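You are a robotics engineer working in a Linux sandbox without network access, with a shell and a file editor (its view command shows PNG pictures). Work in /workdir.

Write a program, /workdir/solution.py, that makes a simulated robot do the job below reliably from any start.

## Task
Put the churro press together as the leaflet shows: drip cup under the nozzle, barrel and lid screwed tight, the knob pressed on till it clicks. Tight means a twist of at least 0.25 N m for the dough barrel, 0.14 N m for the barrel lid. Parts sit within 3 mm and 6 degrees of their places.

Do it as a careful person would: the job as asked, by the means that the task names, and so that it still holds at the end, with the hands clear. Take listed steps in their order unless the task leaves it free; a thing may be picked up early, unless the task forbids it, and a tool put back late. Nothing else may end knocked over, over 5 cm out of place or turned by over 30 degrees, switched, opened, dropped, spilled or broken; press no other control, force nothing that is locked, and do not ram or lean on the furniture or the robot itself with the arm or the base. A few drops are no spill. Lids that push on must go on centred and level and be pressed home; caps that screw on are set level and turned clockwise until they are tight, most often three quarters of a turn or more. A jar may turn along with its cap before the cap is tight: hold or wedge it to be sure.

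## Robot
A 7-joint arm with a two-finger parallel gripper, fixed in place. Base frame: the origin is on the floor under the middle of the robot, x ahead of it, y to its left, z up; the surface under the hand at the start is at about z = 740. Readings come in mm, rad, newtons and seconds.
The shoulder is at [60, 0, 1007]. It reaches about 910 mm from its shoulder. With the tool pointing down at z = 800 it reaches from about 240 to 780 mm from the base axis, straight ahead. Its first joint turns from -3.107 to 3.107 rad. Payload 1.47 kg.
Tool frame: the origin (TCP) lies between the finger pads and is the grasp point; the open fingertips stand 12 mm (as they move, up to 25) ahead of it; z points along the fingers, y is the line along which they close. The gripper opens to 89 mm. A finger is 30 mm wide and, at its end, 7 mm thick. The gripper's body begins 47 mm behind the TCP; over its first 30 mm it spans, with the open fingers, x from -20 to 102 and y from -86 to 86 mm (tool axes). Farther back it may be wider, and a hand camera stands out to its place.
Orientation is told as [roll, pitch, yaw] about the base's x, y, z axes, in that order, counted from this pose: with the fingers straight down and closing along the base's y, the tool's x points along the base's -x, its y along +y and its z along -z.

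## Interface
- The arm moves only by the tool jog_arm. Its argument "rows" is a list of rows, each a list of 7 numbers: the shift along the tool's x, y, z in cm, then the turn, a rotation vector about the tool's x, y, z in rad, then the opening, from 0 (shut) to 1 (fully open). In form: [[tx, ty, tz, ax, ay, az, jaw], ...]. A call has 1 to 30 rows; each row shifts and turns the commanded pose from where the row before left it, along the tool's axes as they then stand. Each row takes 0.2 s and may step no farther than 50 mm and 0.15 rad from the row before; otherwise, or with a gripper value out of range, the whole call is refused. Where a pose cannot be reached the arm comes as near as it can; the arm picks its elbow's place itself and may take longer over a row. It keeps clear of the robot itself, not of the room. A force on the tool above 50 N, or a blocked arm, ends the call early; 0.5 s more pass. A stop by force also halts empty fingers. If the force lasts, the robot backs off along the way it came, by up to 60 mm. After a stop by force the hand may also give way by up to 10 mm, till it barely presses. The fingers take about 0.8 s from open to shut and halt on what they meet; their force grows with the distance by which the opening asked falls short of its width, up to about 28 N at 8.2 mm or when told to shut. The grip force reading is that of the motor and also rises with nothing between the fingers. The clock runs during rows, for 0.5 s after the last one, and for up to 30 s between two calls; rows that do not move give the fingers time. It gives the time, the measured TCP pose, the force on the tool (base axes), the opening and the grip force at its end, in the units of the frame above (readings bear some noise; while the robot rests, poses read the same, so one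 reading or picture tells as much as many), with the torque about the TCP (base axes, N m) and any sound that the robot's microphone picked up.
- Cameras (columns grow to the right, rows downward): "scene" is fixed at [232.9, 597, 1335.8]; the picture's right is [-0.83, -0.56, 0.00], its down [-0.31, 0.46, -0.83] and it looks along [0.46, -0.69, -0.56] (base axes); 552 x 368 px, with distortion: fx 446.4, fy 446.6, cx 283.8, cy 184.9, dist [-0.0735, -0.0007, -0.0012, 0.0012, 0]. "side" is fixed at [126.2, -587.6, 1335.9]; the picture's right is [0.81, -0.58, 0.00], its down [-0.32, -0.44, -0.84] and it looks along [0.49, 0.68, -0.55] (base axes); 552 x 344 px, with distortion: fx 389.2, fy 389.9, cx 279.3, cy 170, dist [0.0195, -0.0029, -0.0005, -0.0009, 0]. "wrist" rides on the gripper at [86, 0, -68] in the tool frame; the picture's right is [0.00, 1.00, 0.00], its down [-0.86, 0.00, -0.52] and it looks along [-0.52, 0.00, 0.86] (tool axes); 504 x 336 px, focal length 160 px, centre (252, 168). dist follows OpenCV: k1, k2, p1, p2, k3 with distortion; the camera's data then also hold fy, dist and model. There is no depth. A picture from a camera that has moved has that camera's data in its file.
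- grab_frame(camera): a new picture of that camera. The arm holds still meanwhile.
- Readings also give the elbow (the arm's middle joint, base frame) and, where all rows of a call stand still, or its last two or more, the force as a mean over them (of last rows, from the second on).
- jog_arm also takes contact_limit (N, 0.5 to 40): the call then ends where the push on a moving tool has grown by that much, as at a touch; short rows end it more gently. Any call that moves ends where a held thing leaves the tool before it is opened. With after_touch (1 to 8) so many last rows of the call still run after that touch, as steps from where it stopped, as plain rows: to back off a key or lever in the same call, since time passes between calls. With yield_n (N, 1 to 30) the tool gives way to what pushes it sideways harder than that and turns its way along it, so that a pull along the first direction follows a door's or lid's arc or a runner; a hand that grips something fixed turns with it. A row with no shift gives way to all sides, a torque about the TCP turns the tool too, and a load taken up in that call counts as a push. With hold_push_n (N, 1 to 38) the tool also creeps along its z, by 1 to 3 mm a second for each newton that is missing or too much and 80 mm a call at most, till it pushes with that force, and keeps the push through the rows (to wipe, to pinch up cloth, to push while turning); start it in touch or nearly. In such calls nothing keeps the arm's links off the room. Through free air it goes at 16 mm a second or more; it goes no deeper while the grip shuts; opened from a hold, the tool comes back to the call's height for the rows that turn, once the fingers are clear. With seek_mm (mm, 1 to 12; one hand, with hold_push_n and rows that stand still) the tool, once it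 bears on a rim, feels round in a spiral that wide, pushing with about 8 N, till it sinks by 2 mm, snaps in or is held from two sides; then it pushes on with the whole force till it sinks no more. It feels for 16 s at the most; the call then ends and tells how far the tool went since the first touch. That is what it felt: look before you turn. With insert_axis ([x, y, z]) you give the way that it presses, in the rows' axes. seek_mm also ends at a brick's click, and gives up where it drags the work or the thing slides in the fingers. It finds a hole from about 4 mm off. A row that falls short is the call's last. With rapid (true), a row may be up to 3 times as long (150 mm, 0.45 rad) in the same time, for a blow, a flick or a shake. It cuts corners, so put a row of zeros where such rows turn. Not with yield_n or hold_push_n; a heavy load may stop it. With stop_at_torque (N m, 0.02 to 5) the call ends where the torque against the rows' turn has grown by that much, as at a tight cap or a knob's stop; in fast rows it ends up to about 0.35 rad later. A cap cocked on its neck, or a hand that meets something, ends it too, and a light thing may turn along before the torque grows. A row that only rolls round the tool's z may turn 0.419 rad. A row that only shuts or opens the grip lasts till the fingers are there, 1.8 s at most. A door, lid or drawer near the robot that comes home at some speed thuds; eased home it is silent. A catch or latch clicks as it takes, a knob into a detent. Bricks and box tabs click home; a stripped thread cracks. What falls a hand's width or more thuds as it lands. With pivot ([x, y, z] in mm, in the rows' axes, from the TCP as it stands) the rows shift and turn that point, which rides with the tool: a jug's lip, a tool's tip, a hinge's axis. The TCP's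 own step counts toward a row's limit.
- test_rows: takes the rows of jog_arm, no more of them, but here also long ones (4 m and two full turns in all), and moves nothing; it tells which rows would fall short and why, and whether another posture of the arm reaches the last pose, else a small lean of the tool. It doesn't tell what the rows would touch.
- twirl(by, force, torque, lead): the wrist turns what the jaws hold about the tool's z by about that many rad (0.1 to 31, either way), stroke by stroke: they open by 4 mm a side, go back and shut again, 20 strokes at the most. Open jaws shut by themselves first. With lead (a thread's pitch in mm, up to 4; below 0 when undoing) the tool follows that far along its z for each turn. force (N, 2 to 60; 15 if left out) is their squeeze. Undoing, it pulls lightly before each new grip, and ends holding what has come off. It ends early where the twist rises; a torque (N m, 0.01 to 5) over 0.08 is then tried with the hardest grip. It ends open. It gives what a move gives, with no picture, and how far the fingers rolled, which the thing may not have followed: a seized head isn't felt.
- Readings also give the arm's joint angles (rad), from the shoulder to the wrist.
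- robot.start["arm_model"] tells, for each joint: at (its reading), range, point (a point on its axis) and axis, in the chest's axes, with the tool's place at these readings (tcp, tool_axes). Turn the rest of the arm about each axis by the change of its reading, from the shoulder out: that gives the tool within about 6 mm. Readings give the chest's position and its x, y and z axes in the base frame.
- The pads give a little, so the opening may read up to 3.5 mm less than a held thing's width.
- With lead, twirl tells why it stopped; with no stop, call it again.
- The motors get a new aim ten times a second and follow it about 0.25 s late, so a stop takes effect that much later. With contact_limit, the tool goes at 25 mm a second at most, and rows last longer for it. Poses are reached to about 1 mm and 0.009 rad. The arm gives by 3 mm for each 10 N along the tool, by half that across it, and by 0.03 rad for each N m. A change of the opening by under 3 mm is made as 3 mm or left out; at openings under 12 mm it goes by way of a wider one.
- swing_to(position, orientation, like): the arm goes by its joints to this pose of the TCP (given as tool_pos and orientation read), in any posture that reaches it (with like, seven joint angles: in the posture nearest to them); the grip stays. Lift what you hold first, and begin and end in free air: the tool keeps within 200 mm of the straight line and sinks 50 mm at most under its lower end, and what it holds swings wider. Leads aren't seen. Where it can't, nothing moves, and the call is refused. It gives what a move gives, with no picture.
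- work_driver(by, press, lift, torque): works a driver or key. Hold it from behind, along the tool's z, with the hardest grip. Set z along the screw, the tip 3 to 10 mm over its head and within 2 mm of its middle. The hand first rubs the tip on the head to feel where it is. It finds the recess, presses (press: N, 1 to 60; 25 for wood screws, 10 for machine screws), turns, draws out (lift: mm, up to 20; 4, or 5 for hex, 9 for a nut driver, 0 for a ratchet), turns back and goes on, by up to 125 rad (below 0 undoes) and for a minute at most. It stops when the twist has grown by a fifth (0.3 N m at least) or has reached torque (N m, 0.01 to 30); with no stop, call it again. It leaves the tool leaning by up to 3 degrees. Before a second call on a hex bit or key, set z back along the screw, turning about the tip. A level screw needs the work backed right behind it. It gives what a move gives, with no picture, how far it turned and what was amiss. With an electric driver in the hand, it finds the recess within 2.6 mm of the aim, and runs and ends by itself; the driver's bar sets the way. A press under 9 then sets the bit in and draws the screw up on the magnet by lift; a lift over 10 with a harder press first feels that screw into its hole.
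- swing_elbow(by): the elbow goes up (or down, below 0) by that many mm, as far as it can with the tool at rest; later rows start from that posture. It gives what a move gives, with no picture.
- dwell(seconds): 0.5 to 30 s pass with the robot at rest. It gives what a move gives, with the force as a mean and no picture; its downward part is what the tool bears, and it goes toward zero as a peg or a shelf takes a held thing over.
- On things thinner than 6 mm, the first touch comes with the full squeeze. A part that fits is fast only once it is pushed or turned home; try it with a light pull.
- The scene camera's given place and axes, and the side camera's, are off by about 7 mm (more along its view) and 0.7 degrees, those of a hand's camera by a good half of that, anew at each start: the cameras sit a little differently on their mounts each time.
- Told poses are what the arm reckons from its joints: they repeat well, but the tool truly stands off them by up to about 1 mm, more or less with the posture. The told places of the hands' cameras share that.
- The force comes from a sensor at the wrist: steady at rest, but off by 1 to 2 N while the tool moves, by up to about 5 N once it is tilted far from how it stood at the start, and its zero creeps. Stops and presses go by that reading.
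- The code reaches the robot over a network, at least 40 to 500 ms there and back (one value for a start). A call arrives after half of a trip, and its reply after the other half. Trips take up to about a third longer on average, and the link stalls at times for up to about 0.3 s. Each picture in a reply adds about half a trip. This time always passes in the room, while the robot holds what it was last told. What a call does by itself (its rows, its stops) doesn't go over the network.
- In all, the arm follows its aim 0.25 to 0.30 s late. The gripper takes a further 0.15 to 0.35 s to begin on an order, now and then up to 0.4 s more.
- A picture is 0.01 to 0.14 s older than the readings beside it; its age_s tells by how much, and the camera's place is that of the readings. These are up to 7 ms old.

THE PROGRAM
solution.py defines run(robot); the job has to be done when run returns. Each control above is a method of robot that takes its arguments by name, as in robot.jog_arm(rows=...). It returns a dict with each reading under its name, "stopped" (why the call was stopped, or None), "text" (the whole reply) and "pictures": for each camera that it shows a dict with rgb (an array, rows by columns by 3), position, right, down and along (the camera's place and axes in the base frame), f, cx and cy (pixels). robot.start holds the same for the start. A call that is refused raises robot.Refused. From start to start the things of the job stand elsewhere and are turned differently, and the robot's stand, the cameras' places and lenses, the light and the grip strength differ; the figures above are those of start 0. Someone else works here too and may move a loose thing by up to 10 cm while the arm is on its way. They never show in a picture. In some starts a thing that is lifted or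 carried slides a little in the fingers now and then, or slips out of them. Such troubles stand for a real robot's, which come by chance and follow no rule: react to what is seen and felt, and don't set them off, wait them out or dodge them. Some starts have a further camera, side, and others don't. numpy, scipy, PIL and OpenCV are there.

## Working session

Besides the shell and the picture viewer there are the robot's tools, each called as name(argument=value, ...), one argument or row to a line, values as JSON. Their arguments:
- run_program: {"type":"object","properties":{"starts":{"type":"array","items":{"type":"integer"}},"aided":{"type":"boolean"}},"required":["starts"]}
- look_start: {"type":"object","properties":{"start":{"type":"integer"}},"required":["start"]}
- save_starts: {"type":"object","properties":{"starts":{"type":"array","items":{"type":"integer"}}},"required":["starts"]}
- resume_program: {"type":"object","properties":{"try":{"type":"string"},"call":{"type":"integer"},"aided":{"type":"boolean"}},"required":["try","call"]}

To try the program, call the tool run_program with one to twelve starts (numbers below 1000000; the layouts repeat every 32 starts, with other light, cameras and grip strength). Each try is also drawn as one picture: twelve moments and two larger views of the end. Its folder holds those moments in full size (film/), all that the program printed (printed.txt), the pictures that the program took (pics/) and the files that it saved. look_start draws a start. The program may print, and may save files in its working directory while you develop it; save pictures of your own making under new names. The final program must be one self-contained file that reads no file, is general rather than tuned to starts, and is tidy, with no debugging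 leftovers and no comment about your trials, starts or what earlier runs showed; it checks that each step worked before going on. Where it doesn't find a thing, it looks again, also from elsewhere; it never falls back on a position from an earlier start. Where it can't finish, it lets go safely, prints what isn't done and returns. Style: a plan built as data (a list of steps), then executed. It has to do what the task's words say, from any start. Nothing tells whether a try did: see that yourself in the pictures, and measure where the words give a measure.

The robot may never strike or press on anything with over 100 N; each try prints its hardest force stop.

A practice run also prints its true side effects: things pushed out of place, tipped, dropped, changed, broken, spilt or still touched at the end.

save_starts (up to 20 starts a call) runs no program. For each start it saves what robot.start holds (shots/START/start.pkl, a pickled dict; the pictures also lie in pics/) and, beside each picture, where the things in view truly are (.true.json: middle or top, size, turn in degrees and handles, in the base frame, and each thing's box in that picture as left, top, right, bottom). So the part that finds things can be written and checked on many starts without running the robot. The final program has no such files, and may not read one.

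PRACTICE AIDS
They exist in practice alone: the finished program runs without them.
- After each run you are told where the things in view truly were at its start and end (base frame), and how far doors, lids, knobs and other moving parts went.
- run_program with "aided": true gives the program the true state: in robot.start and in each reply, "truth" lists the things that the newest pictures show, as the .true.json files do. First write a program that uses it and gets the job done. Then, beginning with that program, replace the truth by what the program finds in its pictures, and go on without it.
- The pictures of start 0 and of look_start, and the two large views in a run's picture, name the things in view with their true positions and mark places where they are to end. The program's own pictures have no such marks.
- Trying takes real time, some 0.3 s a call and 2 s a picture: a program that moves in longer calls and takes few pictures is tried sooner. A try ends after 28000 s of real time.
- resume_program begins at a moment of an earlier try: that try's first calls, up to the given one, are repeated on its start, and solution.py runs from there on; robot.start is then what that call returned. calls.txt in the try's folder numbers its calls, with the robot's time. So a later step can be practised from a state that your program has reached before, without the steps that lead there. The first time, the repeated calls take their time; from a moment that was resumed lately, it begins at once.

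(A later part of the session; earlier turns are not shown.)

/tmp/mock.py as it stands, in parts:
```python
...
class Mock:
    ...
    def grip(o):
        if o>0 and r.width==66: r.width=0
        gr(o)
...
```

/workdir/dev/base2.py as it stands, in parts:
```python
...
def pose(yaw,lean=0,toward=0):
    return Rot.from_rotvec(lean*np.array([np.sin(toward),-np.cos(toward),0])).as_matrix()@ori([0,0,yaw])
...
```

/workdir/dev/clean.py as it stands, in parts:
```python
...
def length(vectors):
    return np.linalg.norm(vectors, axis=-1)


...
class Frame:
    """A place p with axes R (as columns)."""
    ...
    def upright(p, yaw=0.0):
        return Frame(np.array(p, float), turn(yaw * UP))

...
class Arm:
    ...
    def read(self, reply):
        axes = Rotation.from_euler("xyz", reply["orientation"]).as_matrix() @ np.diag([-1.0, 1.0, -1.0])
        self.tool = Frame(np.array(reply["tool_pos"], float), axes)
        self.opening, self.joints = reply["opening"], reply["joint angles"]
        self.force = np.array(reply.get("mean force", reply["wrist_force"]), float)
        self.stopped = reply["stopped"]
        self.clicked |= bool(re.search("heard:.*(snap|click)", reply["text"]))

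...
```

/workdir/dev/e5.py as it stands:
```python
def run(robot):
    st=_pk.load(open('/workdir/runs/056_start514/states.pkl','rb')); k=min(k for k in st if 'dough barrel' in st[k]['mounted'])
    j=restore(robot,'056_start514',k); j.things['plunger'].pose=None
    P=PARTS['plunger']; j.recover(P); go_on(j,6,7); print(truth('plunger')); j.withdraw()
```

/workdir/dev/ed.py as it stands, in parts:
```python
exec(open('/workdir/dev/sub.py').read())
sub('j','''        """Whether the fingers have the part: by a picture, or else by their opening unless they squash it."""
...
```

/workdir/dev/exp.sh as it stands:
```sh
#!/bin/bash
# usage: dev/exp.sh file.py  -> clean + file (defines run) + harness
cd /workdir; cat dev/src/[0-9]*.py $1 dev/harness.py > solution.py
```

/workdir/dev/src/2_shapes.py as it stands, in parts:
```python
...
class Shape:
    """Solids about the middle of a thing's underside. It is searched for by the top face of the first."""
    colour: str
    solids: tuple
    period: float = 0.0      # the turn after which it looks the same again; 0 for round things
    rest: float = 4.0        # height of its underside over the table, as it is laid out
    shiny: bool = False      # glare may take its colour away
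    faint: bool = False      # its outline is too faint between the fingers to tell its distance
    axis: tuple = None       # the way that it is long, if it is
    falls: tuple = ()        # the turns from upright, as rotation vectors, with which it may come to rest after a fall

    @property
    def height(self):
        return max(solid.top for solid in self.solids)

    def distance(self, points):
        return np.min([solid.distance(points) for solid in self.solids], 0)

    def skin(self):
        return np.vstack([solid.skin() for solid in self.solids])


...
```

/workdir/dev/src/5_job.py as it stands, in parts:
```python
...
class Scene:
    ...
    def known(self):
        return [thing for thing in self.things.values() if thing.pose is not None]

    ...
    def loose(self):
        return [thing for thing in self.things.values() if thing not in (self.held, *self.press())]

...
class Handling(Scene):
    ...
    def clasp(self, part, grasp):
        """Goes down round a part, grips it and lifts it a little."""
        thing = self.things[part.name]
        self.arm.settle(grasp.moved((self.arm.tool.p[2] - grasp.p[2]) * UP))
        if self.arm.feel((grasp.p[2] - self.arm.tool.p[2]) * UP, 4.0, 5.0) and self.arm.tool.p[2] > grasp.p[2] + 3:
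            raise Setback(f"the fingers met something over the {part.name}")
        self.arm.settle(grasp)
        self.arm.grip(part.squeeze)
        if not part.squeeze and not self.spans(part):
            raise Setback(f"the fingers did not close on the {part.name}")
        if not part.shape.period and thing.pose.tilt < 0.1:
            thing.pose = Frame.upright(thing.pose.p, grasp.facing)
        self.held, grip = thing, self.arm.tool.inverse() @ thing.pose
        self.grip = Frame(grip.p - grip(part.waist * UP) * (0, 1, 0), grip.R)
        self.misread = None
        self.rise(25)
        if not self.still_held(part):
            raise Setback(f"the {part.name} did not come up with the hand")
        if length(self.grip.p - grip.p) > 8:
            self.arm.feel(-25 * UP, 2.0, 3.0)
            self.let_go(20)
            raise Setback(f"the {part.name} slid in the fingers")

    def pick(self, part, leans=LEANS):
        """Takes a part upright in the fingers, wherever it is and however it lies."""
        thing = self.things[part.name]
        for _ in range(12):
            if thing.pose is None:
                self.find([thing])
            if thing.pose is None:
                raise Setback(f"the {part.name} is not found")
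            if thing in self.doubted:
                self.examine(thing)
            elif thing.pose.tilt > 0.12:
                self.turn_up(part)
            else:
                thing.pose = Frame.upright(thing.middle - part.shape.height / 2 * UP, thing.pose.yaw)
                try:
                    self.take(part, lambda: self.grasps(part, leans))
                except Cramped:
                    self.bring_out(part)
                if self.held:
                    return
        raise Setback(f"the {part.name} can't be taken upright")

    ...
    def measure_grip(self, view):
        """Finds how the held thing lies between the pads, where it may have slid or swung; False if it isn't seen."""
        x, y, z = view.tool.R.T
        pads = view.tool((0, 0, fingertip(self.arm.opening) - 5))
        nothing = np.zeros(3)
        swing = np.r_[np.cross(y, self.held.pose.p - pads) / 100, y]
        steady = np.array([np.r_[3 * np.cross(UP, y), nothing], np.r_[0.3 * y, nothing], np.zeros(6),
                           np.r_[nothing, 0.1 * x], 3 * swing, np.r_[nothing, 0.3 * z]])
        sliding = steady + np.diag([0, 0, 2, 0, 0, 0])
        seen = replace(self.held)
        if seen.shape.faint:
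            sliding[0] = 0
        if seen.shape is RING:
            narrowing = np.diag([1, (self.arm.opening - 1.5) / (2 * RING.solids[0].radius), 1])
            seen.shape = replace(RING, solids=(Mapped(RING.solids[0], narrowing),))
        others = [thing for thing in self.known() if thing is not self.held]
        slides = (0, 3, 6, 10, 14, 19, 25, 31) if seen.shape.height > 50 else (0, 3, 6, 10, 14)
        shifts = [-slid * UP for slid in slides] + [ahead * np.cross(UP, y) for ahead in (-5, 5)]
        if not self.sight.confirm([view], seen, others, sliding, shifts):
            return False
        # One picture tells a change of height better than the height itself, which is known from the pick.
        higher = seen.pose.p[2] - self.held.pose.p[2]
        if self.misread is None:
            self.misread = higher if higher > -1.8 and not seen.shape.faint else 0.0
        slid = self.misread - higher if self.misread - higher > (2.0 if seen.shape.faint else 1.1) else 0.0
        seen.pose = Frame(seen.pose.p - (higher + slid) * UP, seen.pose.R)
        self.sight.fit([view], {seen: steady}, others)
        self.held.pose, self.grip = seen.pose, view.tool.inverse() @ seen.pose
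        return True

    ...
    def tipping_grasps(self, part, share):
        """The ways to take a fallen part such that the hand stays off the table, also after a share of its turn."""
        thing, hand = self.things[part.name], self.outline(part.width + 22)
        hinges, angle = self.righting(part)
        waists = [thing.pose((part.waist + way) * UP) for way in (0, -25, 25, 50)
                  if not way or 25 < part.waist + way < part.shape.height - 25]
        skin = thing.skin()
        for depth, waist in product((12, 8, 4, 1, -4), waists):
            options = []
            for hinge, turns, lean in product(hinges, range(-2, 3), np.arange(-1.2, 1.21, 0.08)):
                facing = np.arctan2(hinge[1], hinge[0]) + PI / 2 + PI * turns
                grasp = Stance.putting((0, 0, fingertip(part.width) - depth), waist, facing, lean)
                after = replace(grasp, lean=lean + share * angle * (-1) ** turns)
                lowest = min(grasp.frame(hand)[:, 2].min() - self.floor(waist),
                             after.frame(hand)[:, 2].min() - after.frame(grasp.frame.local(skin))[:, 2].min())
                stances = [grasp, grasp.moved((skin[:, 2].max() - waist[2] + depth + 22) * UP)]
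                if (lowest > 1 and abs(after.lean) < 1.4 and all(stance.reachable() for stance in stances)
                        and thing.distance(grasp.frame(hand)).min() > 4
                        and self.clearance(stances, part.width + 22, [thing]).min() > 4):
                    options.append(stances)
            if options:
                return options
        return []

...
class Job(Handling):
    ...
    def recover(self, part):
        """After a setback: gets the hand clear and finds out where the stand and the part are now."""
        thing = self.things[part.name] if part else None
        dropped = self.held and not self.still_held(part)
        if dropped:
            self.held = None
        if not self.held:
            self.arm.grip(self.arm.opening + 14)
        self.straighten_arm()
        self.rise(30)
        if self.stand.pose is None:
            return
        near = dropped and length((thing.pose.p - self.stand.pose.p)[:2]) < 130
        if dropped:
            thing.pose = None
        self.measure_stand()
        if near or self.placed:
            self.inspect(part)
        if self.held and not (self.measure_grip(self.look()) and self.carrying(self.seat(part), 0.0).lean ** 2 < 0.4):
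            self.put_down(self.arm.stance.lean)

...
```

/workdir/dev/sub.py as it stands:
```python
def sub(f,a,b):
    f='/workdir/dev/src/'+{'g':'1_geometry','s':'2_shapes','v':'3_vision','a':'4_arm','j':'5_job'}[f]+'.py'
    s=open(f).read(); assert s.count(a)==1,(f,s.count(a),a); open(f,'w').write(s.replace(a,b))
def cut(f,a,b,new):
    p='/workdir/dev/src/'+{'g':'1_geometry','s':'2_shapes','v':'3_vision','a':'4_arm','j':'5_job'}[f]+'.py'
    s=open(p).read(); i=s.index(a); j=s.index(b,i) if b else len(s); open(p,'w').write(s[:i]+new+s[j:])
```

```bash
cd /workdir; sed -n 1,75p runs/057_start514/log.txt | cut -c1-235
```

```text
#1 PIC 0
== recover plunger
#2 jog_1  t324.5 [700.1, 113.1, 1017.3] [0.002, 0.117, -2.967] F[0.24, 0.08, 0.54] o14.1 g0.1  
#3 jog_4  t325.9 [699.9, 112.7, 1046.8] [0.002, 0.117, -2.967] F[0.2, 0.0, 0.4] o14.1 g0.1  
== measure_stand 
== present plunger
== pick plunger
== find 
#4 jog_5  t327.8 [569.7, 190.0, 986.1] [-0.002, 0.338, -3.136] F[0.2, -0.2, 0.6] o88.8 g0.0  
#5 PIC 1
#6 jog_6  t329.9 [569.6, 0.1, 985.1] [-0.001, 0.337, 3.141] F[0.1, 0.0, 0.5] o88.8 g0.1  
#7 PIC 2
#8 jog_6  t332.8 [569.4, -189.4, 985.6] [0.002, 0.344, 3.14] F[0.2, -0.2, 0.6] o88.8 g0.0  
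#9 PIC 3
     search plunger FAILED 0.21/0.82 0.18/0.60 0.19/0.62 0.11/0.59 0.12/0.81
     search plunger ok 0.23/0.82 0.16/0.59 0.20/0.65 0.09/0.59 0.14/0.82 0.57/0.87 [734.8 143.1 765.7] y-137.7 tilt96.7  err[-0.2  0.7  1. ] true[794.0, 200.0, 755.0] y-35 tilt98
== examine plunger
#10 jog_11  t343.1 [704.5, 199.4, 986.3] [0.0, -0.003, 2.11] F[0.3, 0.2, 0.6] o88.8 g0.1  
#11 jog_3  t344.5 [720.0, 203.0, 926.1] [0.0, 0.005, 2.11] F[0.4, -0.1, 0.7] o88.8 g0.1  
#12 PIC 4
#13 jog_12  t347.9 [726.5, 182.1, 925.7] [-0.002, 0.004, -2.873] F[0.1, 0.1, 0.8] o88.8 g0.0  
#14 PIC 5
#15 jog_12  t351.2 [731.2, 160.6, 926.2] [-0.003, -0.002, -1.577] F[0.2, 0.1, 0.4] o88.8 g0.0  
#16 PIC 6
     study plunger ok 0.38/0.85 [735.3 143.8 768.3] y-136.0 tilt99.2 d[0.5 0.7 2.6] err[0.6 0.3 0.1] true[794.0, 200.0, 755.0] y-35 tilt98
== turn_up plunger
== take plunger
#17 jog_3  t357.7 [719.8, 157.2, 974.3] [-0.003, -0.002, -1.579] F[0.3, 0.1, 0.6] o88.8 g0.2  
#18 jog_5  t359.3 [672.3, 161.4, 973.9] [0.003, 0.152, -1.981] F[0.2, 0.1, 0.6] o88.8 g0.0  
#19 jog_5  t361.0 [779.6, 206.8, 972.9] [-0.003, 0.298, -2.382] F[0.2, -0.1, 0.3] o88.8 g0.1  
#20 jog_2  t362.6 [787.8, 208.8, 945.0] [0.0, 0.297, -2.381] F[0.5, -0.1, 0.6] o31.5 g0.1  
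#21 PIC 7
     confirm plunger ok 0.43/0.83 0.16/0.87 0.16/0.88 0.20/0.91 0.25/0.91 0.21/0.92 [735.6 142.9 767.5] y-135.9 tilt99.2 d[ 0.3 -0.9 -0.8] err[ 0.8 -0.5 -0.7] true[794.0, 200.0, 755.0] y-35 tilt98
#22 jog_4  t366.0 [810.9, 214.7, 834.8] [0.005, 0.323, -2.374] F[0.5, -0.1, 1.1] o31.5 g0.2  
#23 PIC 8
     confirm plunger ok 0.34/0.62 0.25/0.00 0.19/0.93 0.26/0.82 0.30/0.73 0.29/0.71 [734.8 142.2 766.1] y-136.1 tilt99.2 d[-0.8 -0.7 -1.4] err[ 0.2 -1.4 -2.2] true[794.0, 200.0, 755.0] y-35 tilt98
#24 jog_2  t367.7 [810.6, 214.8, 834.3] [0.003, 0.323, -2.374] F[0.3, -0.1, 0.6] o31.5 g0.0  
#25 jog_2  t368.7 [810.1, 214.1, 834.0] [0.003, 0.323, -2.374] F[0.4, 0.0, 0.7] o31.5 g0.0  
#26 jog_17 {'contact_limit': 5.0} t372.8 [811.3, 214.6, 768.1] [0.003, 0.323, -2.374] F[0.2, 0.1, 0.7] o31.5 g0.1  
#27 jog_2  t373.9 [810.5, 214.1, 768.0] [0.003, 0.323, -2.374] F[0.2, 0.1, 1.1] o31.5 g0.0  
#28 jog_1  t375.1 [810.6, 213.9, 768.2] [0.003, 0.323, -2.374] F[0.25, -0.01, 1.1] o10.1 g28.1  
#29 jog_4  t376.6 [810.6, 214.0, 793.1] [-0.005, 0.326, -2.376] F[0.3, 0.1, -0.6] o10.1 g27.5  
#30 PIC 9
     confirm plunger ok 0.43/0.00 0.45/0.00 0.43/0.00 0.39/0.00 0.39/0.00 0.34/0.23 [737.  143.1 766.2] y-138.9 tilt99.0 d[  1.7   1.4 -24.6] err[  1.5   0.5 -21.8] true[795.0, 199.0, 775.0] y-45 tilt91
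#31 jog_13 {'contact_limit': 3.0} t380.0 [810.6, 213.9, 780.4] [-0.005, 0.325, -2.376] F[0.3, -0.2, -0.4] o10.1 g28.0 stopped in row 9: the force on the tool changed by as much as was asked; the commanded pose now lies on the row's lin
== let_go 
#32 jog_1  t381.2 [810.5, 213.9, 781.1] [-0.005, 0.326, -2.376] F[0.32, -0.08, 0.22] o30.0 g0.0  
!!!! SETBACK the plunger slid in the fingers
== recover plunger
#33 jog_1  t382.5 [810.5, 213.9, 781.0] [-0.005, 0.326, -2.376] F[0.35, -0.03, 0.59] o44.1 g0.1  
#34 jog_4  t383.9 [810.0, 214.0, 810.7] [0.003, 0.326, -2.374] F[0.3, 0.0, 0.6] o44.1 g0.1  
== measure_stand 
== present plunger
== pick plunger
== turn_up plunger
== take plunger
!!!! SETBACK there is no room for the hand
!!!! SETBACK there is no room for the hand
!!!! SETBACK there is no room to take the plunger
== recover plunger
#35 jog_1  t387.2 [810.1, 213.9, 810.9] [0.003, 0.326, -2.374] F[0.35, -0.05, 0.62] o58.0 g0.2  
#36 jog_4  t388.7 [810.0, 213.8, 841.5] [0.003, 0.326, -2.374] F[0.4, 0.0, 0.6] o58.0 g0.1  
== measure_stand 
== present plunger
== pick plunger
== turn_up plunger
== take plunger
!!!! SETBACK there is no room for the hand
!!!! SETBACK there is no room for the hand
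!!!! SETBACK there is no room to take the plunger
== recover plunger
#37 jog_1  t391.5 [809.9, 213.8, 841.3] [0.003, 0.326, -2.374] F[0.31, -0.07, 0.67] o72.0 g0.1  
#38 jog_4  t392.9 [806.6, 213.0, 871.2] [-0.005, 0.325, -2.376] F[0.2, 0.0, 0.7] o72.0 g0.1  
== measure_stand 
== present plunger
```

```bash
cd /workdir; cat > /tmp/ed3.py <<'EOF'
exec(open('/workdir/dev/sub.py').read())
sub('j','''        if not part.shape.period and thing.pose.tilt < 0.1:
            thing.pose = Frame.upright(thing.pose.p, grasp.facing)
''','''        if thing.fallen:
            self.doubted.add(thing)
        elif not part.shape.period:
            thing.pose = Frame.upright(thing.pose.p, grasp.facing)
''')
sub('j','        if length(self.grip.p - grip.p) > 8:','        if length(self.grip.p - grip.p) > 8 and thing not in self.doubted:')
sub('j','            elif thing.pose.tilt > 0.12:','            elif thing.fallen:')
sub('j','''        others = [thing for thing in self.known() if thing is not self.held]
        slides''','''        if self.held in self.doubted:
            # A fallen part is held crosswise, which may hide what shows its colour.
            seen.shape = replace(seen.shape, shiny=True)
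        others = [thing for thing in self.known() if thing is not self.held]
        slides''')
sub('j','for way in (0, -25, 25, 50)\n','for way in (0, -25, 25, 50)[:4 - share]\n')
sub('j','''        if dropped:
            thing.pose = None
''','''        if dropped:
            thing.pose = None
        self.doubted |= {other for other in self.loose() if other.fallen}
''')
sub('s','''    def skin(self):
        return self.pose(self.shape.skin())
''','''    @property
    def fallen(self):
        return self.pose is not None and self.pose.tilt > 0.12

    def skin(self):
        return self.pose(self.shape.skin())
''')
EOF
python /tmp/ed3.py; dev/exp.sh dev/e5.py
```

```text
(no output)
```

resume_program(
  try="055_start514",
  call=152,
  aided=true,
)

```text
start 514: the program ran to its end; ended at 934 s after 294 calls; force stops 0; side effects: none; picture: runs/058_start514/film.png
truly, at the start (base frame, mm): press stand middle [679.0, -74.0, 787.0], turned -95.0 degrees; drip cup middle [572.0, -281.0, 753.0], turned -91.0 degrees; star nozzle middle [585.0, 205.0, 753.0], turned -90.0 degrees; sealing ring middle [585.0, 118.0, 755.0], turned -90.0 degrees; plunger middle [705.0, 115.0, 827.0], turned -90.0 degrees; cross handle middle [662.0, -328.0, 753.0], turned -91.0 degrees; dough barrel middle [705.0, 200.0, 799.0], turned -90.0 degrees; barrel lid middle [571.0, -368.0, 753.0], turned -91.0 degrees; top knob middle [729.0, -329.0, 756.0], turned -91.0 degrees; grey parts tray middle [645.0, 160.0, 746.0], turned -90.0 degrees
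truly, at the end (base frame, mm): press stand middle [679.0, -74.0, 787.0], turned -95.0 degrees; drip cup middle [696.0, -76.0, 763.0], turned -39.0 degrees; plunger middle [696.0, -75.0, 907.0], turned 111.0 degrees; cross handle middle [662.0, -328.0, 753.0], turned -91.0 degrees; dough barrel middle [696.0, -76.0, 879.0], turned -131.0 degrees; barrel lid middle [571.0, -368.0, 753.0], turned -91.0 degrees; top knob middle [729.0, -329.0, 756.0], turned -91.0 degrees; grey parts tray middle [645.0, 160.0, 746.0], turned -90.0 degrees
While trying to put the plunger into the barrel: the arm was stopped: stopped in row 7: the arm was blocked (forearm on something outside); the commanded pose is now the measured one
While trying to put the plunger into the barrel: the plunger is not found
([696.0, -75.0, 907.0], 0)
calls 294 pics 109 cpu 164
```

```bash
cd /workdir; sed -n '38,135p' runs/058_start514/log.txt | grep -v "PIC" | sed 's/F\[[-0-9., ]*\]//; s/ g[0-9.]* / /' | cut -c1-215
```

```text
#25 jog_16 {'contact_limit': 5.0} t369.1 [809.9, 213.1, 770.6] [-0.002, 0.321, -2.379]  o31.5  
#26 jog_1  t370.6 [810.0, 213.2, 771.0] [-0.002, 0.321, -2.381]  o10.1  
#27 jog_4  t372.1 [809.9, 213.3, 795.9] [-0.002, 0.323, -2.379]  o10.1  
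     confirm plunger ok 0.33/0.00 0.37/0.00 0.35/0.00 0.31/0.00 0.31/0.19 0.22/0.32 [736.5 142.4 791.1] y-142.7 tilt99.0 d[1.  0.5 0.2] err[ 0.8 -0.1  2.1] true[795.0, 199.0, 776.0] y-45 tilt91
== put_down 
#29 jog_9  t375.5 [802.6, 212.2, 885.1] [0.002, 0.318, -2.379]  o10.1  
#30 jog_13  t378.8 [484.4, 310.2, 884.3] [0.002, 0.326, -2.504]  o10.1  
#31 jog_4  t380.3 [484.9, 311.4, 838.4] [0.002, 0.325, -2.51]  o10.1  
     confirm plunger ok 0.20/0.00 0.19/0.00 0.17/0.00 0.20/0.00 0.21/0.18 0.26/0.17 [403.8 251.1 814.7] y-149.4 tilt99.1 d[  1.    0.3 -18.3] err[  2.2   0.1 -16.5] true[468.0, 299.0, 818.0] y-53 tilt91
#33 jog_5  t382.6 [484.3, 311.2, 800.0] [-0.007, 0.323, -2.513]  o10.1  
#34 jog_9 {'contact_limit': 3.0} t385.1 [484.2, 311.2, 789.3] [-0.007, 0.325, -2.513]  o10.1  
== let_go 
#35 jog_1  t386.4 [484.4, 311.3, 789.5] [-0.007, 0.325, -2.513]  o26.0  
#36 jog_6  t388.2 [484.3, 312.2, 846.0] [0.002, 0.327, -2.51]  o26.0  
== examine plunger
#37 jog_13  t391.5 [450.1, 313.8, 926.8] [0.004, 0.0, 2.472]  o88.8  
#39 jog_12  t394.8 [448.3, 284.4, 926.9] [0.002, 0.002, -2.51]  o88.8  
#41 jog_12  t398.1 [478.3, 275.4, 926.8] [0.0, 0.002, -1.213]  o88.8  
     study plunger ok 0.33/0.77 [399.7 263.5 760.8] y-143.9 tilt99.0 d[-3.3 12.5 -5.1] err[-0.3 -3.3 -5.1] true[469.0, 311.0, 753.0] y-31 tilt96
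== turn_up plunger
== take plunger
#43 jog_13  t403.9 [435.0, 286.8, 944.8] [0.004, 0.293, -2.567]  o31.5  
     confirm plunger ok 0.41/0.78 0.17/0.03 0.19/0.05 0.21/0.10 0.27/0.57 0.33/0.89 [401.  261.6 761. ] y-142.7 tilt99.0 d[ 1.2 -1.9  0.2] err[ 0.1 -3.8 -4.9] true[469.0, 311.0, 753.0] y-31 tilt96
#45 jog_7  t406.5 [436.7, 285.7, 826.8] [0.001, -0.393, -2.555]  o31.5  
     confirm plunger ok 0.42/0.76 0.20/0.11 0.19/0.18 0.20/0.43 0.35/0.53 0.25/0.58 [399.2 263.4 761.4] y-144.6 tilt99.0 d[-1.8  1.9  0.4] err[-0.2 -4.2 -4.5] true[469.0, 311.0, 753.0] y-31 tilt96
#47 jog_2  t408.1 [436.4, 287.0, 826.5] [-0.006, -0.403, -2.579]  o31.5  
#48 jog_2  t409.1 [436.0, 286.1, 826.7] [-0.006, -0.403, -2.579]  o31.5  
#49 jog_14 {'contact_limit': 5.0} t412.6 [436.8, 286.5, 771.5] [-0.006, -0.405, -2.579]  o31.5  
#50 jog_2  t413.6 [437.0, 286.7, 771.9] [-0.006, -0.403, -2.579]  o31.5  
#51 jog_2  t414.7 [435.5, 286.1, 771.2] [-0.006, -0.403, -2.579]  o31.5  
#52 jog_1  t416.1 [435.5, 286.1, 771.2] [-0.004, -0.405, -2.579]  o9.7  
#53 jog_4  t417.6 [435.7, 286.6, 796.2] [-0.006, -0.403, -2.579]  o9.7  
     confirm plunger ok 0.44/0.38 0.41/0.30 0.35/0.26 0.24/0.11 0.26/0.14 0.14/0.25 [399.1 263.8 787.3] y-144.6 tilt98.0 d[-0.6 -0.4  0.8] err[-0.1 -0.7 -2.2] true[469.0, 308.0, 778.0] y-36 tilt96
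== put_down 
#55 jog_10  t421.1 [434.7, 286.9, 901.3] [0.007, -0.405, -2.585]  o9.7  
#56 jog_16  t425.2 [457.5, 291.1, 901.2] [0.005, 1.318, -2.499]  o9.7  
#57 jog_4  t426.6 [456.8, 290.7, 847.0] [0.005, 1.316, -2.51]  o9.7  
     confirm plunger ok 0.64/0.26 0.61/0.26 0.59/0.27 0.51/0.25 0.45/0.25 0.38/0.24 [470.2 300.4 804. ] y35.2 tilt3.1 d[0.1 0.2 0.4] err[-0.4 -0.2 -2.2] true[467.0, 298.0, 889.0] y-128 tilt2
#59 jog_7  t429.1 [457.3, 290.3, 800.0] [0.018, 1.325, -2.497]  o9.7 stopped in row 7: the arm was blocked (forearm on something outside); the commanded pose is now the measured one ['the forearm leant on something,
!!!! SETBACK the arm was stopped: stopped in row 7: the arm was blocked (forearm on something outside); the commanded pose is now the measured one
== recover plunger
     confirm plunger ok 0.62/0.25 0.60/0.25 0.56/0.26 0.53/0.24 0.47/0.24 0.44/0.24 [471.2 300.1 757.1] y35.2 tilt4.2 d[-0.  -0.1  0.2] err[-0.9 -1.1 -2.1] true[467.0, 298.0, 842.0] y-128 tilt3
#61 jog_13  t432.7 [458.3, 289.8, 1147.0] [-0.016, 1.323, -2.531]  o0.0 stopped in row 12: the held thing left the tool; the commanded pose is now the measured one ['the forearm leant on something, up to 15 N', 'hea
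!!!! SETBACK the arm was stopped: stopped in row 12: the held thing left the tool; the commanded pose is now the measured one
#62 swin0 {'position': [470.0, 0.0, 1150.0], 'orientation': [0.0, 0.0, 3.141592653589793], 'like': [0, 0, 0, 1.6, 0, 1.6, 0]} t435.9 [469.6, -0.7, 1149.6] [0.0, 0.002, -3.138]  o0.0  ['hardest press of base, trunk o
#63 jog_4  t437.3 [469.5, -0.2, 1180.1] [0.0, 0.003, -3.136]  o0.0  ['hardest press of base, trunk or arm so far: 33 N', 'stops so far: 1']
== measure_stand 
     confirm plunger FAILED 0.04/0.00 0.05/0.00 0.03/0.00 0.03/0.00 0.03/0.00 0.03/0.14 [ 432.2   -0.2 1153.3] y-2.0 tilt71.8 d[0. 0. 0.] err[  91.1 -417.8  426.2] true[420.0, 418.0, 753.0] y-161 tilt96
== put_down 
#65 jog_10  t440.9 [470.4, -0.3, 1283.5] [0.0, 0.002, -3.138]  o0.0  ['hardest press of base, trunk or arm so far: 33 N', 'stops so far: 1']
#66 jog_5  t442.6 [427.7, -89.4, 1283.1] [-0.002, -0.002, 2.897]  o0.0  ['hardest press of base, trunk or arm so far: 33 N', 'stops so far: 1']
#67 jog_23  t447.8 [429.6, -91.4, 849.7] [0.002, 0.002, 2.899]  o0.0  ['hardest press of base, trunk or arm so far: 33 N', 'stops so far: 1']
     confirm plunger FAILED 0.06/0.00 0.06/0.00 0.04/0.00 0.05/0.00 0.03/0.00 0.04/0.00 [393.6 -81.8 823. ] y-16.3 tilt71.8 d[0. 0. 0.] err[  50.1 -518.8   95.9] true[420.0, 418.0, 753.0] y-161 tilt96
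#69 jog_7  t451.0 [429.8, -91.1, 792.0] [0.002, 0.002, 2.899]  o0.0  ['hardest press of base, trunk or arm so far: 33 N', 'stops so far: 1']
#70 jog_9 {'contact_limit': 3.0} t453.5 [430.1, -91.2, 782.5] [0.002, 0.002, 2.899]  o0.0  ['hardest press of base, trunk or arm so far: 33 N', 'stops so far: 1']
== let_go 
#71 jog_1  t454.9 [430.1, -91.2, 782.5] [0.002, 0.002, 2.899]  o16.0  ['hardest press of base, trunk or arm so far: 33 N', 'stops so far: 1']
#72 jog_9  t457.4 [429.8, -91.4, 870.3] [0.002, 0.004, 2.899]  o16.0  ['hardest press of base, trunk or arm so far: 33 N', 'stops so far: 1']
== present plunger
== pick plunger
== examine plunger
#73 jog_12  t460.5 [469.4, -76.2, 951.0] [-0.002, -0.002, 1.606]  o88.8  ['hardest press of base, trunk or arm so far: 33 N', 'stops so far: 1']
#75 jog_12  t463.8 [445.9, -95.4, 950.8] [-0.004, -0.002, 2.897]  o88.8  ['hardest press of base, trunk or arm so far: 33 N', 'stops so far: 1']
#77 jog_12  t467.1 [457.0, -122.5, 951.0] [0.0, -0.007, -2.084]  o88.8  ['hardest press of base, trunk or arm so far: 33 N', 'stops so far: 1']
     study plunger FAILED 0.05/0.01 [390.5 -79.8 763.8] y-17.8 tilt79.3 d[-3.2  2.3  8.2] err[  49.6 -518.    26.2] true[420.0, 418.0, 753.0] y-161 tilt96
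== find 
#79 jog_2  t471.6 [456.7, -122.3, 984.8] [0.0, -0.007, -2.086]  o88.8  ['hardest press of base, trunk or arm so far: 33 N', 'stops so far: 1']
#80 jog_11  t474.4 [571.2, -189.8, 984.8] [-0.002, 0.344, 3.14]  o88.8  ['hardest press of base, trunk or arm so far: 33 N', 'stops so far: 1']
#81 jog_2  t475.5 [569.8, -189.9, 985.4] [-0.002, 0.344, -3.141]  o88.8  ['hardest press of base, trunk or arm so far: 33 N', 'stops so far: 1']
#83 jog_6  t477.6 [569.6, 0.3, 984.9] [0.002, 0.333, -3.136]  o88.8  ['hardest press of base, trunk or arm so far: 33 N', 'stops so far: 1']
#85 jog_6  t480.1 [570.2, 190.5, 985.5] [-0.002, 0.339, 3.14]  o88.8  ['hardest press of base, trunk or arm so far: 33 N', 'stops so far: 1']
     search plunger FAILED 0.31/0.83 0.24/0.62 0.18/0.59 0.19/0.64 0.11/0.65
     search plunger ok 0.35/0.83 0.23/0.51 0.19/0.57 0.20/0.67 0.11/0.64 0.14/0.77 [441.4 359.9 743. ] y0.2 tilt3.2  err[ 24.2 -61.7  72.9] true[420.0, 418.0, 753.0] y-161 tilt96
== examine plunger
#87 jog_7  t488.9 [422.9, 369.8, 988.1] [0.002, 0.002, 2.59]  o88.8  ['hardest press of base, trunk or arm so far: 33 N', 'stops so far: 1']
#89 jog_12  t492.2 [425.4, 338.6, 990.1] [0.0, 0.002, -2.396]  o88.8  ['hardest press of base, trunk or arm so far: 33 N', 'stops so far: 1']
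#91 jog_12  t495.6 [456.1, 334.4, 987.8] [-0.002, 0.002, -1.094]  o88.8  ['hardest press of base, trunk or arm so far: 33 N', 'stops so far: 1']
```

```bash
cd /workdir; ls dev; wc -l dev/src/*; sed -n 100,200p runs/058_start514/log.txt
```

```text
a.png
b.png
base.py
base2.py
both.py
build.sh
c.png
cal.json
cams.pkl
cams.py
cams2.py
clean.py
col.py
cols.py
cup.py
e1.py
e2.py
e3.py
e4.py
e5.py
ed.py
exp.sh
fallen.py
false0.pkl
false1.pkl
final_054.py
g1.py
geo.py
grip.py
harness.py
judge.py
lay.py
leaf.png
len.py
lg.sh
lib.py
m0.txt
m1.txt
m2.txt
m_scene.png
m_side.png
m_wrist.png
mock.py
mont.py
mp.py
r512.py
r512b.py
reg.py
reg0.pkl
reg1.pkl
reg2.py
reg3.py
res.py
sh.py
slides.py
sm.sh
src
src_028
src_037
src_054
sub.py
surv.py
t.py
t1.py
t2.py
t3.py
top.py
top2.py
var0.pkl
var1.pkl
  268 dev/src/1_geometry.py
  135 dev/src/2_shapes.py
  303 dev/src/3_vision.py
  188 dev/src/4_arm.py
  992 dev/src/5_job.py
 1886 total
#67 jog_23  t447.8 [429.6, -91.4, 849.7] [0.002, 0.002, 2.899] F[0.1, 0.1, 0.7] o0.0 g23.0  ['hardest press of base, trunk or arm so far: 33 N', 'stops so far: 1']
#68 PIC 20
     confirm plunger FAILED 0.06/0.00 0.06/0.00 0.04/0.00 0.05/0.00 0.03/0.00 0.04/0.00 [393.6 -81.8 823. ] y-16.3 tilt71.8 d[0. 0. 0.] err[  50.1 -518.8   95.9] true[420.0, 418.0, 753.0] y-161 tilt96
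#69 jog_7  t451.0 [429.8, -91.1, 792.0] [0.002, 0.002, 2.899] F[0.2, 0.0, 0.5] o0.0 g22.5  ['hardest press of base, trunk or arm so far: 33 N', 'stops so far: 1']
#70 jog_9 {'contact_limit': 3.0} t453.5 [430.1, -91.2, 782.5] [0.002, 0.002, 2.899] F[-0.1, 0.0, 0.5] o0.0 g22.7  ['hardest press of base, trunk or arm so far: 33 N', 'stops so far: 1']
== let_go 
#71 jog_1  t454.9 [430.1, -91.2, 782.5] [0.002, 0.002, 2.899] F[-0.11, -0.02, 0.54] o16.0 g0.1  ['hardest press of base, trunk or arm so far: 33 N', 'stops so far: 1']
#72 jog_9  t457.4 [429.8, -91.4, 870.3] [0.002, 0.004, 2.899] F[-0.2, 0.1, 0.5] o16.0 g0.0  ['hardest press of base, trunk or arm so far: 33 N', 'stops so far: 1']
== present plunger
== pick plunger
== examine plunger
#73 jog_12  t460.5 [469.4, -76.2, 951.0] [-0.002, -0.002, 1.606] F[0.0, -0.1, 0.5] o88.8 g0.0  ['hardest press of base, trunk or arm so far: 33 N', 'stops so far: 1']
#74 PIC 21
#75 jog_12  t463.8 [445.9, -95.4, 950.8] [-0.004, -0.002, 2.897] F[0.0, 0.1, 0.5] o88.8 g0.1  ['hardest press of base, trunk or arm so far: 33 N', 'stops so far: 1']
#76 PIC 22
#77 jog_12  t467.1 [457.0, -122.5, 951.0] [0.0, -0.007, -2.084] F[0.0, 0.1, 0.5] o88.8 g0.0  ['hardest press of base, trunk or arm so far: 33 N', 'stops so far: 1']
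#78 PIC 23
     study plunger FAILED 0.05/0.01 [390.5 -79.8 763.8] y-17.8 tilt79.3 d[-3.2  2.3  8.2] err[  49.6 -518.    26.2] true[420.0, 418.0, 753.0] y-161 tilt96
== find 
#79 jog_2  t471.6 [456.7, -122.3, 984.8] [0.0, -0.007, -2.086] F[0.1, 0.2, 0.5] o88.8 g0.0  ['hardest press of base, trunk or arm so far: 33 N', 'stops so far: 1']
#80 jog_11  t474.4 [571.2, -189.8, 984.8] [-0.002, 0.344, 3.14] F[0.1, -0.2, 0.6] o88.8 g0.1  ['hardest press of base, trunk or arm so far: 33 N', 'stops so far: 1']
#81 jog_2  t475.5 [569.8, -189.9, 985.4] [-0.002, 0.344, -3.141] F[0.0, -0.4, 0.5] o88.8 g0.0  ['hardest press of base, trunk or arm so far: 33 N', 'stops so far: 1']
#82 PIC 24
#83 jog_6  t477.6 [569.6, 0.3, 984.9] [0.002, 0.333, -3.136] F[0.2, -0.4, 0.6] o88.8 g0.1  ['hardest press of base, trunk or arm so far: 33 N', 'stops so far: 1']
#84 PIC 25
#85 jog_6  t480.1 [570.2, 190.5, 985.5] [-0.002, 0.339, 3.14] F[0.2, -0.4, 0.6] o88.8 g0.0  ['hardest press of base, trunk or arm so far: 33 N', 'stops so far: 1']
#86 PIC 26
     search plunger FAILED 0.31/0.83 0.24/0.62 0.18/0.59 0.19/0.64 0.11/0.65
     search plunger ok 0.35/0.83 0.23/0.51 0.19/0.57 0.20/0.67 0.11/0.64 0.14/0.77 [441.4 359.9 743. ] y0.2 tilt3.2  err[ 24.2 -61.7  72.9] true[420.0, 418.0, 753.0] y-161 tilt96
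== examine plunger
#87 jog_7  t488.9 [422.9, 369.8, 988.1] [0.002, 0.002, 2.59] F[0.0, 0.2, 0.4] o88.8 g0.1  ['hardest press of base, trunk or arm so far: 33 N', 'stops so far: 1']
#88 PIC 27
#89 jog_12  t492.2 [425.4, 338.6, 990.1] [0.0, 0.002, -2.396] F[0.0, 0.0, 0.3] o88.8 g0.0  ['hardest press of base, trunk or arm so far: 33 N', 'stops so far: 1']
#90 PIC 28
#91 jog_12  t495.6 [456.1, 334.4, 987.8] [-0.002, 0.002, -1.094] F[-0.1, 0.1, 0.6] o88.8 g0.1  ['hardest press of base, trunk or arm so far: 33 N', 'stops so far: 1']
#92 PIC 29
     study plunger FAILED 0.15/0.58 [445.6 353.5 742.9] y0.2 tilt3.4 d[ 4.2 -6.4 -0.1] err[ 27.7 -60.   72.8] true[420.0, 418.0, 753.0] y-161 tilt96
== find 
#93 jog_19  t502.5 [570.5, 191.1, 986.6] [0.0, 0.346, -3.136] F[-0.1, -0.2, 0.5] o88.8 g0.0  ['hardest press of base, trunk or arm so far: 33 N', 'stops so far: 1']
#94 PIC 30
#95 jog_6  t504.7 [569.1, -0.9, 986.1] [0.002, 0.333, -3.142] F[0.1, -0.4, 0.5] o88.8 g0.2  ['hardest press of base, trunk or arm so far: 33 N', 'stops so far: 1']
#96 PIC 31
#97 jog_6  t507.0 [569.6, -190.3, 984.8] [0.0, 0.346, 3.14] F[0.2, -0.2, 0.7] o88.8 g0.0  ['hardest press of base, trunk or arm so far: 33 N', 'stops so far: 1']
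#98 PIC 32
     search plunger FAILED 0.17/0.59 0.11/0.70 0.09/0.62
     search plunger ok 0.17/0.58 0.08/0.73 0.09/0.61 0.10/0.81 0.11/0.82 0.12/0.37 [ 830.2 -250.   744. ] y-0.0 tilt4.0  err[ 404.6 -669.7   73.8] true[420.0, 418.0, 753.0] y-161 tilt96
== examine plunger
#99 jog_15  t515.1 [703.1, -190.7, 990.7] [0.002, 0.0, 1.524] F[0.0, 0.0, 0.5] o88.8 g0.0  ['hardest press of base, trunk or arm so far: 33 N', 'stops so far: 1']
#100 PIC 33
#101 jog_12  t518.4 [697.5, -210.6, 991.1] [0.004, 0.0, 2.822] F[-0.1, 0.2, 0.6] o88.8 g0.1  ['hardest press of base, trunk or arm so far: 33 N', 'stops so far: 1']
#102 PIC 34
#103 jog_12  t521.8 [691.0, -228.5, 990.5] [-0.002, 0.003, -2.161] F[0.1, 0.2, 0.5] o88.8 g0.0  ['hardest press of base, trunk or arm so far: 33 N', 'stops so far: 1']
#104 PIC 35
     study plunger FAILED 0.09/0.38 [ 825.3 -250.9  742.5] y-162.8 tilt0.0 d[-4.9 -0.9 -1.5] err[ 405.3 -668.9   72.5] true[420.0, 418.0, 753.0] y-161 tilt96
== find 
#105 jog_10  t526.0 [568.8, -189.9, 983.8] [0.004, 0.342, -3.14] F[0.1, -0.3, 0.6] o88.8 g0.0  ['hardest press of base, trunk or arm so far: 33 N', 'stops so far: 1']
#106 PIC 36
#107 jog_6  t528.1 [569.4, -0.0, 985.5] [0.005, 0.342, -3.138] F[0.1, -0.2, 0.6] o88.8 g0.2  ['hardest press of base, trunk or arm so far: 33 N', 'stops so far: 1']
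#108 PIC 37
#109 jog_6  t530.2 [569.7, 190.2, 985.4] [-0.002, 0.335, -3.14] F[0.1, -0.3, 0.6] o88.8 g0.1  ['hardest press of base, trunk or arm so far: 33 N', 'stops so far: 1']
#110 PIC 38
     search plunger FAILED 0.19/0.42 0.09/0.65
     search plunger ok 0.19/0.44 0.10/0.64 0.16/0.84 0.15/0.69 0.13/0.40 [452.2 339.4 747.7] y0.1 tilt2.8  err[ 35.6 -80.9  77.6] true[420.0, 418.0, 753.0] y-161 tilt96
== examine plunger
#111 jog_7  t540.6 [434.8, 351.1, 993.9] [-0.002, -0.002, 2.543] F[-0.2, 0.1, 0.6] o88.8 g0.1  ['hardest press of base, trunk or arm so far: 33 N', 'stops so far: 1']
#112 PIC 39
#113 jog_12  t543.9 [437.1, 320.5, 993.4] [0.002, 0.003, -2.435] F[-0.1, 0.1, 0.7] o88.8 g0.0  ['hardest press of base, trunk or arm so far: 33 N', 'stops so far: 1']
#114 PIC 40
#115 jog_12  t547.3 [466.0, 315.1, 992.4] [0.0, 0.0, -1.134] F[-0.1, 0.3, 0.6] o88.8 g0.1  ['hardest press of base, trunk or arm so far: 33 N', 'stops so far: 1']
#116 PIC 41
     study plunger FAILED 0.05/0.36 [459.3 334.5 744.6] y-34.0 tilt5.1 d[ 7.1 -4.9 -3.1] err[ 33.2 -79.4  74.3] true[420.0, 418.0, 753.0] y-161 tilt96
== find 
#117 jog_18  t553.3 [569.7, 190.4, 984.8] [0.003, 0.342, -3.136] F[0.0, -0.3, 0.7] o88.8 g0.0  ['hardest press of base, trunk or arm so far: 33 N', 'stops so far: 1']
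#118 PIC 42
#119 jog_6  t555.5 [569.5, -0.3, 985.1] [0.0, 0.335, 3.14] F[0.0, -0.1, 0.5] o88.8 g0.0  ['hardest press of base, trunk or arm so far: 33 N', 'stops so far: 1']
#120 PIC 43
#121 jog_6  t557.6 [569.2, -190.2, 984.8] [-0.004, 0.346, 3.14] F[0.0, -0.2, 0.7] o88.8 g0.0  ['hardest press of base, trunk or arm so far: 33 N', 'stops so far: 1']
#122 PIC 44
     search plunger FAILED 0.09/0.60
     search plunger FAILED 0.10/0.59 0.16/0.70 0.11/0.65 0.14/0.45
#123 jog_3  t565.9 [479.9, -189.7, 985.8] [0.003, 0.338, 3.14] F[0.1, -0.2, 0.6] o88.8 g0.2  ['hardest press of base, trunk or arm so far: 33 N', 'stops so far: 1']
#124 PIC 45
#125 jog_6  t568.0 [479.9, 0.4, 985.0] [0.003, 0.337, 3.141] F[0.0, -0.2, 0.5] o88.8 g0.0  ['hardest press of base, trunk or arm so far: 33 N', 'stops so far: 1']
#126 PIC 46
#127 jog_6  t570.1 [479.6, 190.7, 986.1] [-0.005, 0.342, 3.138] F[0.1, -0.3, 0.6] o88.8 g0.0  ['hardest press of base, trunk or arm so far: 33 N', 'stops so far: 1']
#128 PIC 47
     search plunger FAILED 0.10/0.56 0.07/0.59
     search plunger ok 0.10/0.58 0.11/0.58 0.17/0.46 0.15/0.48 0.12/0.33 0.34/0.57 [444.2 356.  760.5] y-67.0 tilt96.7  err[-7.7 14.  -2.2] true[420.0, 418.0, 753.0] y-161 tilt96
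== examine plunger
#129 jog_7  t578.5 [389.3, 441.2, 984.6] [0.003, 0.001, 2.728] F[0.1, 0.2, 0.6] o88.8 g0.0  ['hardest press of base, trunk or arm so far: 33 N', 'stops so far: 1']
#130 jog_3  t579.8 [388.2, 442.0, 921.8] [0.0, 0.002, 2.73] F[0.1, 0.1, 0.7] o88.8 g0.0  ['hardest press of base, trunk or arm so far: 33 N', 'stops so far: 1']
#131 PIC 48
#132 jog_12  t583.1 [397.5, 412.0, 921.7] [0.0, 0.004, -2.251] F[0.0, 0.2, 0.7] o88.8 g0.1  ['hardest press of base, trunk or arm so far: 33 N', 'stops so far: 1']
#133 PIC 49
#134 jog_7  t585.4 [397.7, 412.4, 1150.3] [0.0, 0.0, -2.252] F[0.2, 0.1, 0.7] o88.8 g0.0  ['hardest press of base, trunk or arm so far: 33 N', 'stops so far: 1']
#135 swin0 {'position': [470.0, 0.0, 1150.0], 'orientation': [0.0, 0.0, 3.141592653589793], 'like': [0, 0, 0, 1.6, 0, 1.6, 0]} t587.7 [469.6, -0.2, 1150.4] [-0.004, -0.002, -3.14] F[0.1, 0.0, 0.9] o88.8 g0.1  ['hardest press of base, trunk or arm so far: 33 N', 'stops so far: 1']
#136 jog_20  t592.4 [427.6, 411.2, 1148.1] [0.002, -0.005, -0.956] F[-0.1, 0.1, 0.7] o88.8 g0.2  ['hardest press of base, trunk or arm so far: 33 N', 'stops so far: 1']
#137 jog_7  t594.5 [426.1, 411.8, 920.8] [-0.006, 0.002, -0.96] F[0.1, 0.1, 0.6] o88.8 g0.0  ['hardest press of base, trunk or arm so far: 33 N', 'stops so far: 1']
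#138 PIC 50
     study plunger FAILED 0.26/0.02 [378.5 507.1 760.7] y111.5 tilt92.3 d[-65.7 151.1   0.2] err[-7.6 13.4  4.3] true[420.0, 418.0, 753.0] y-161 tilt96
== find 
```

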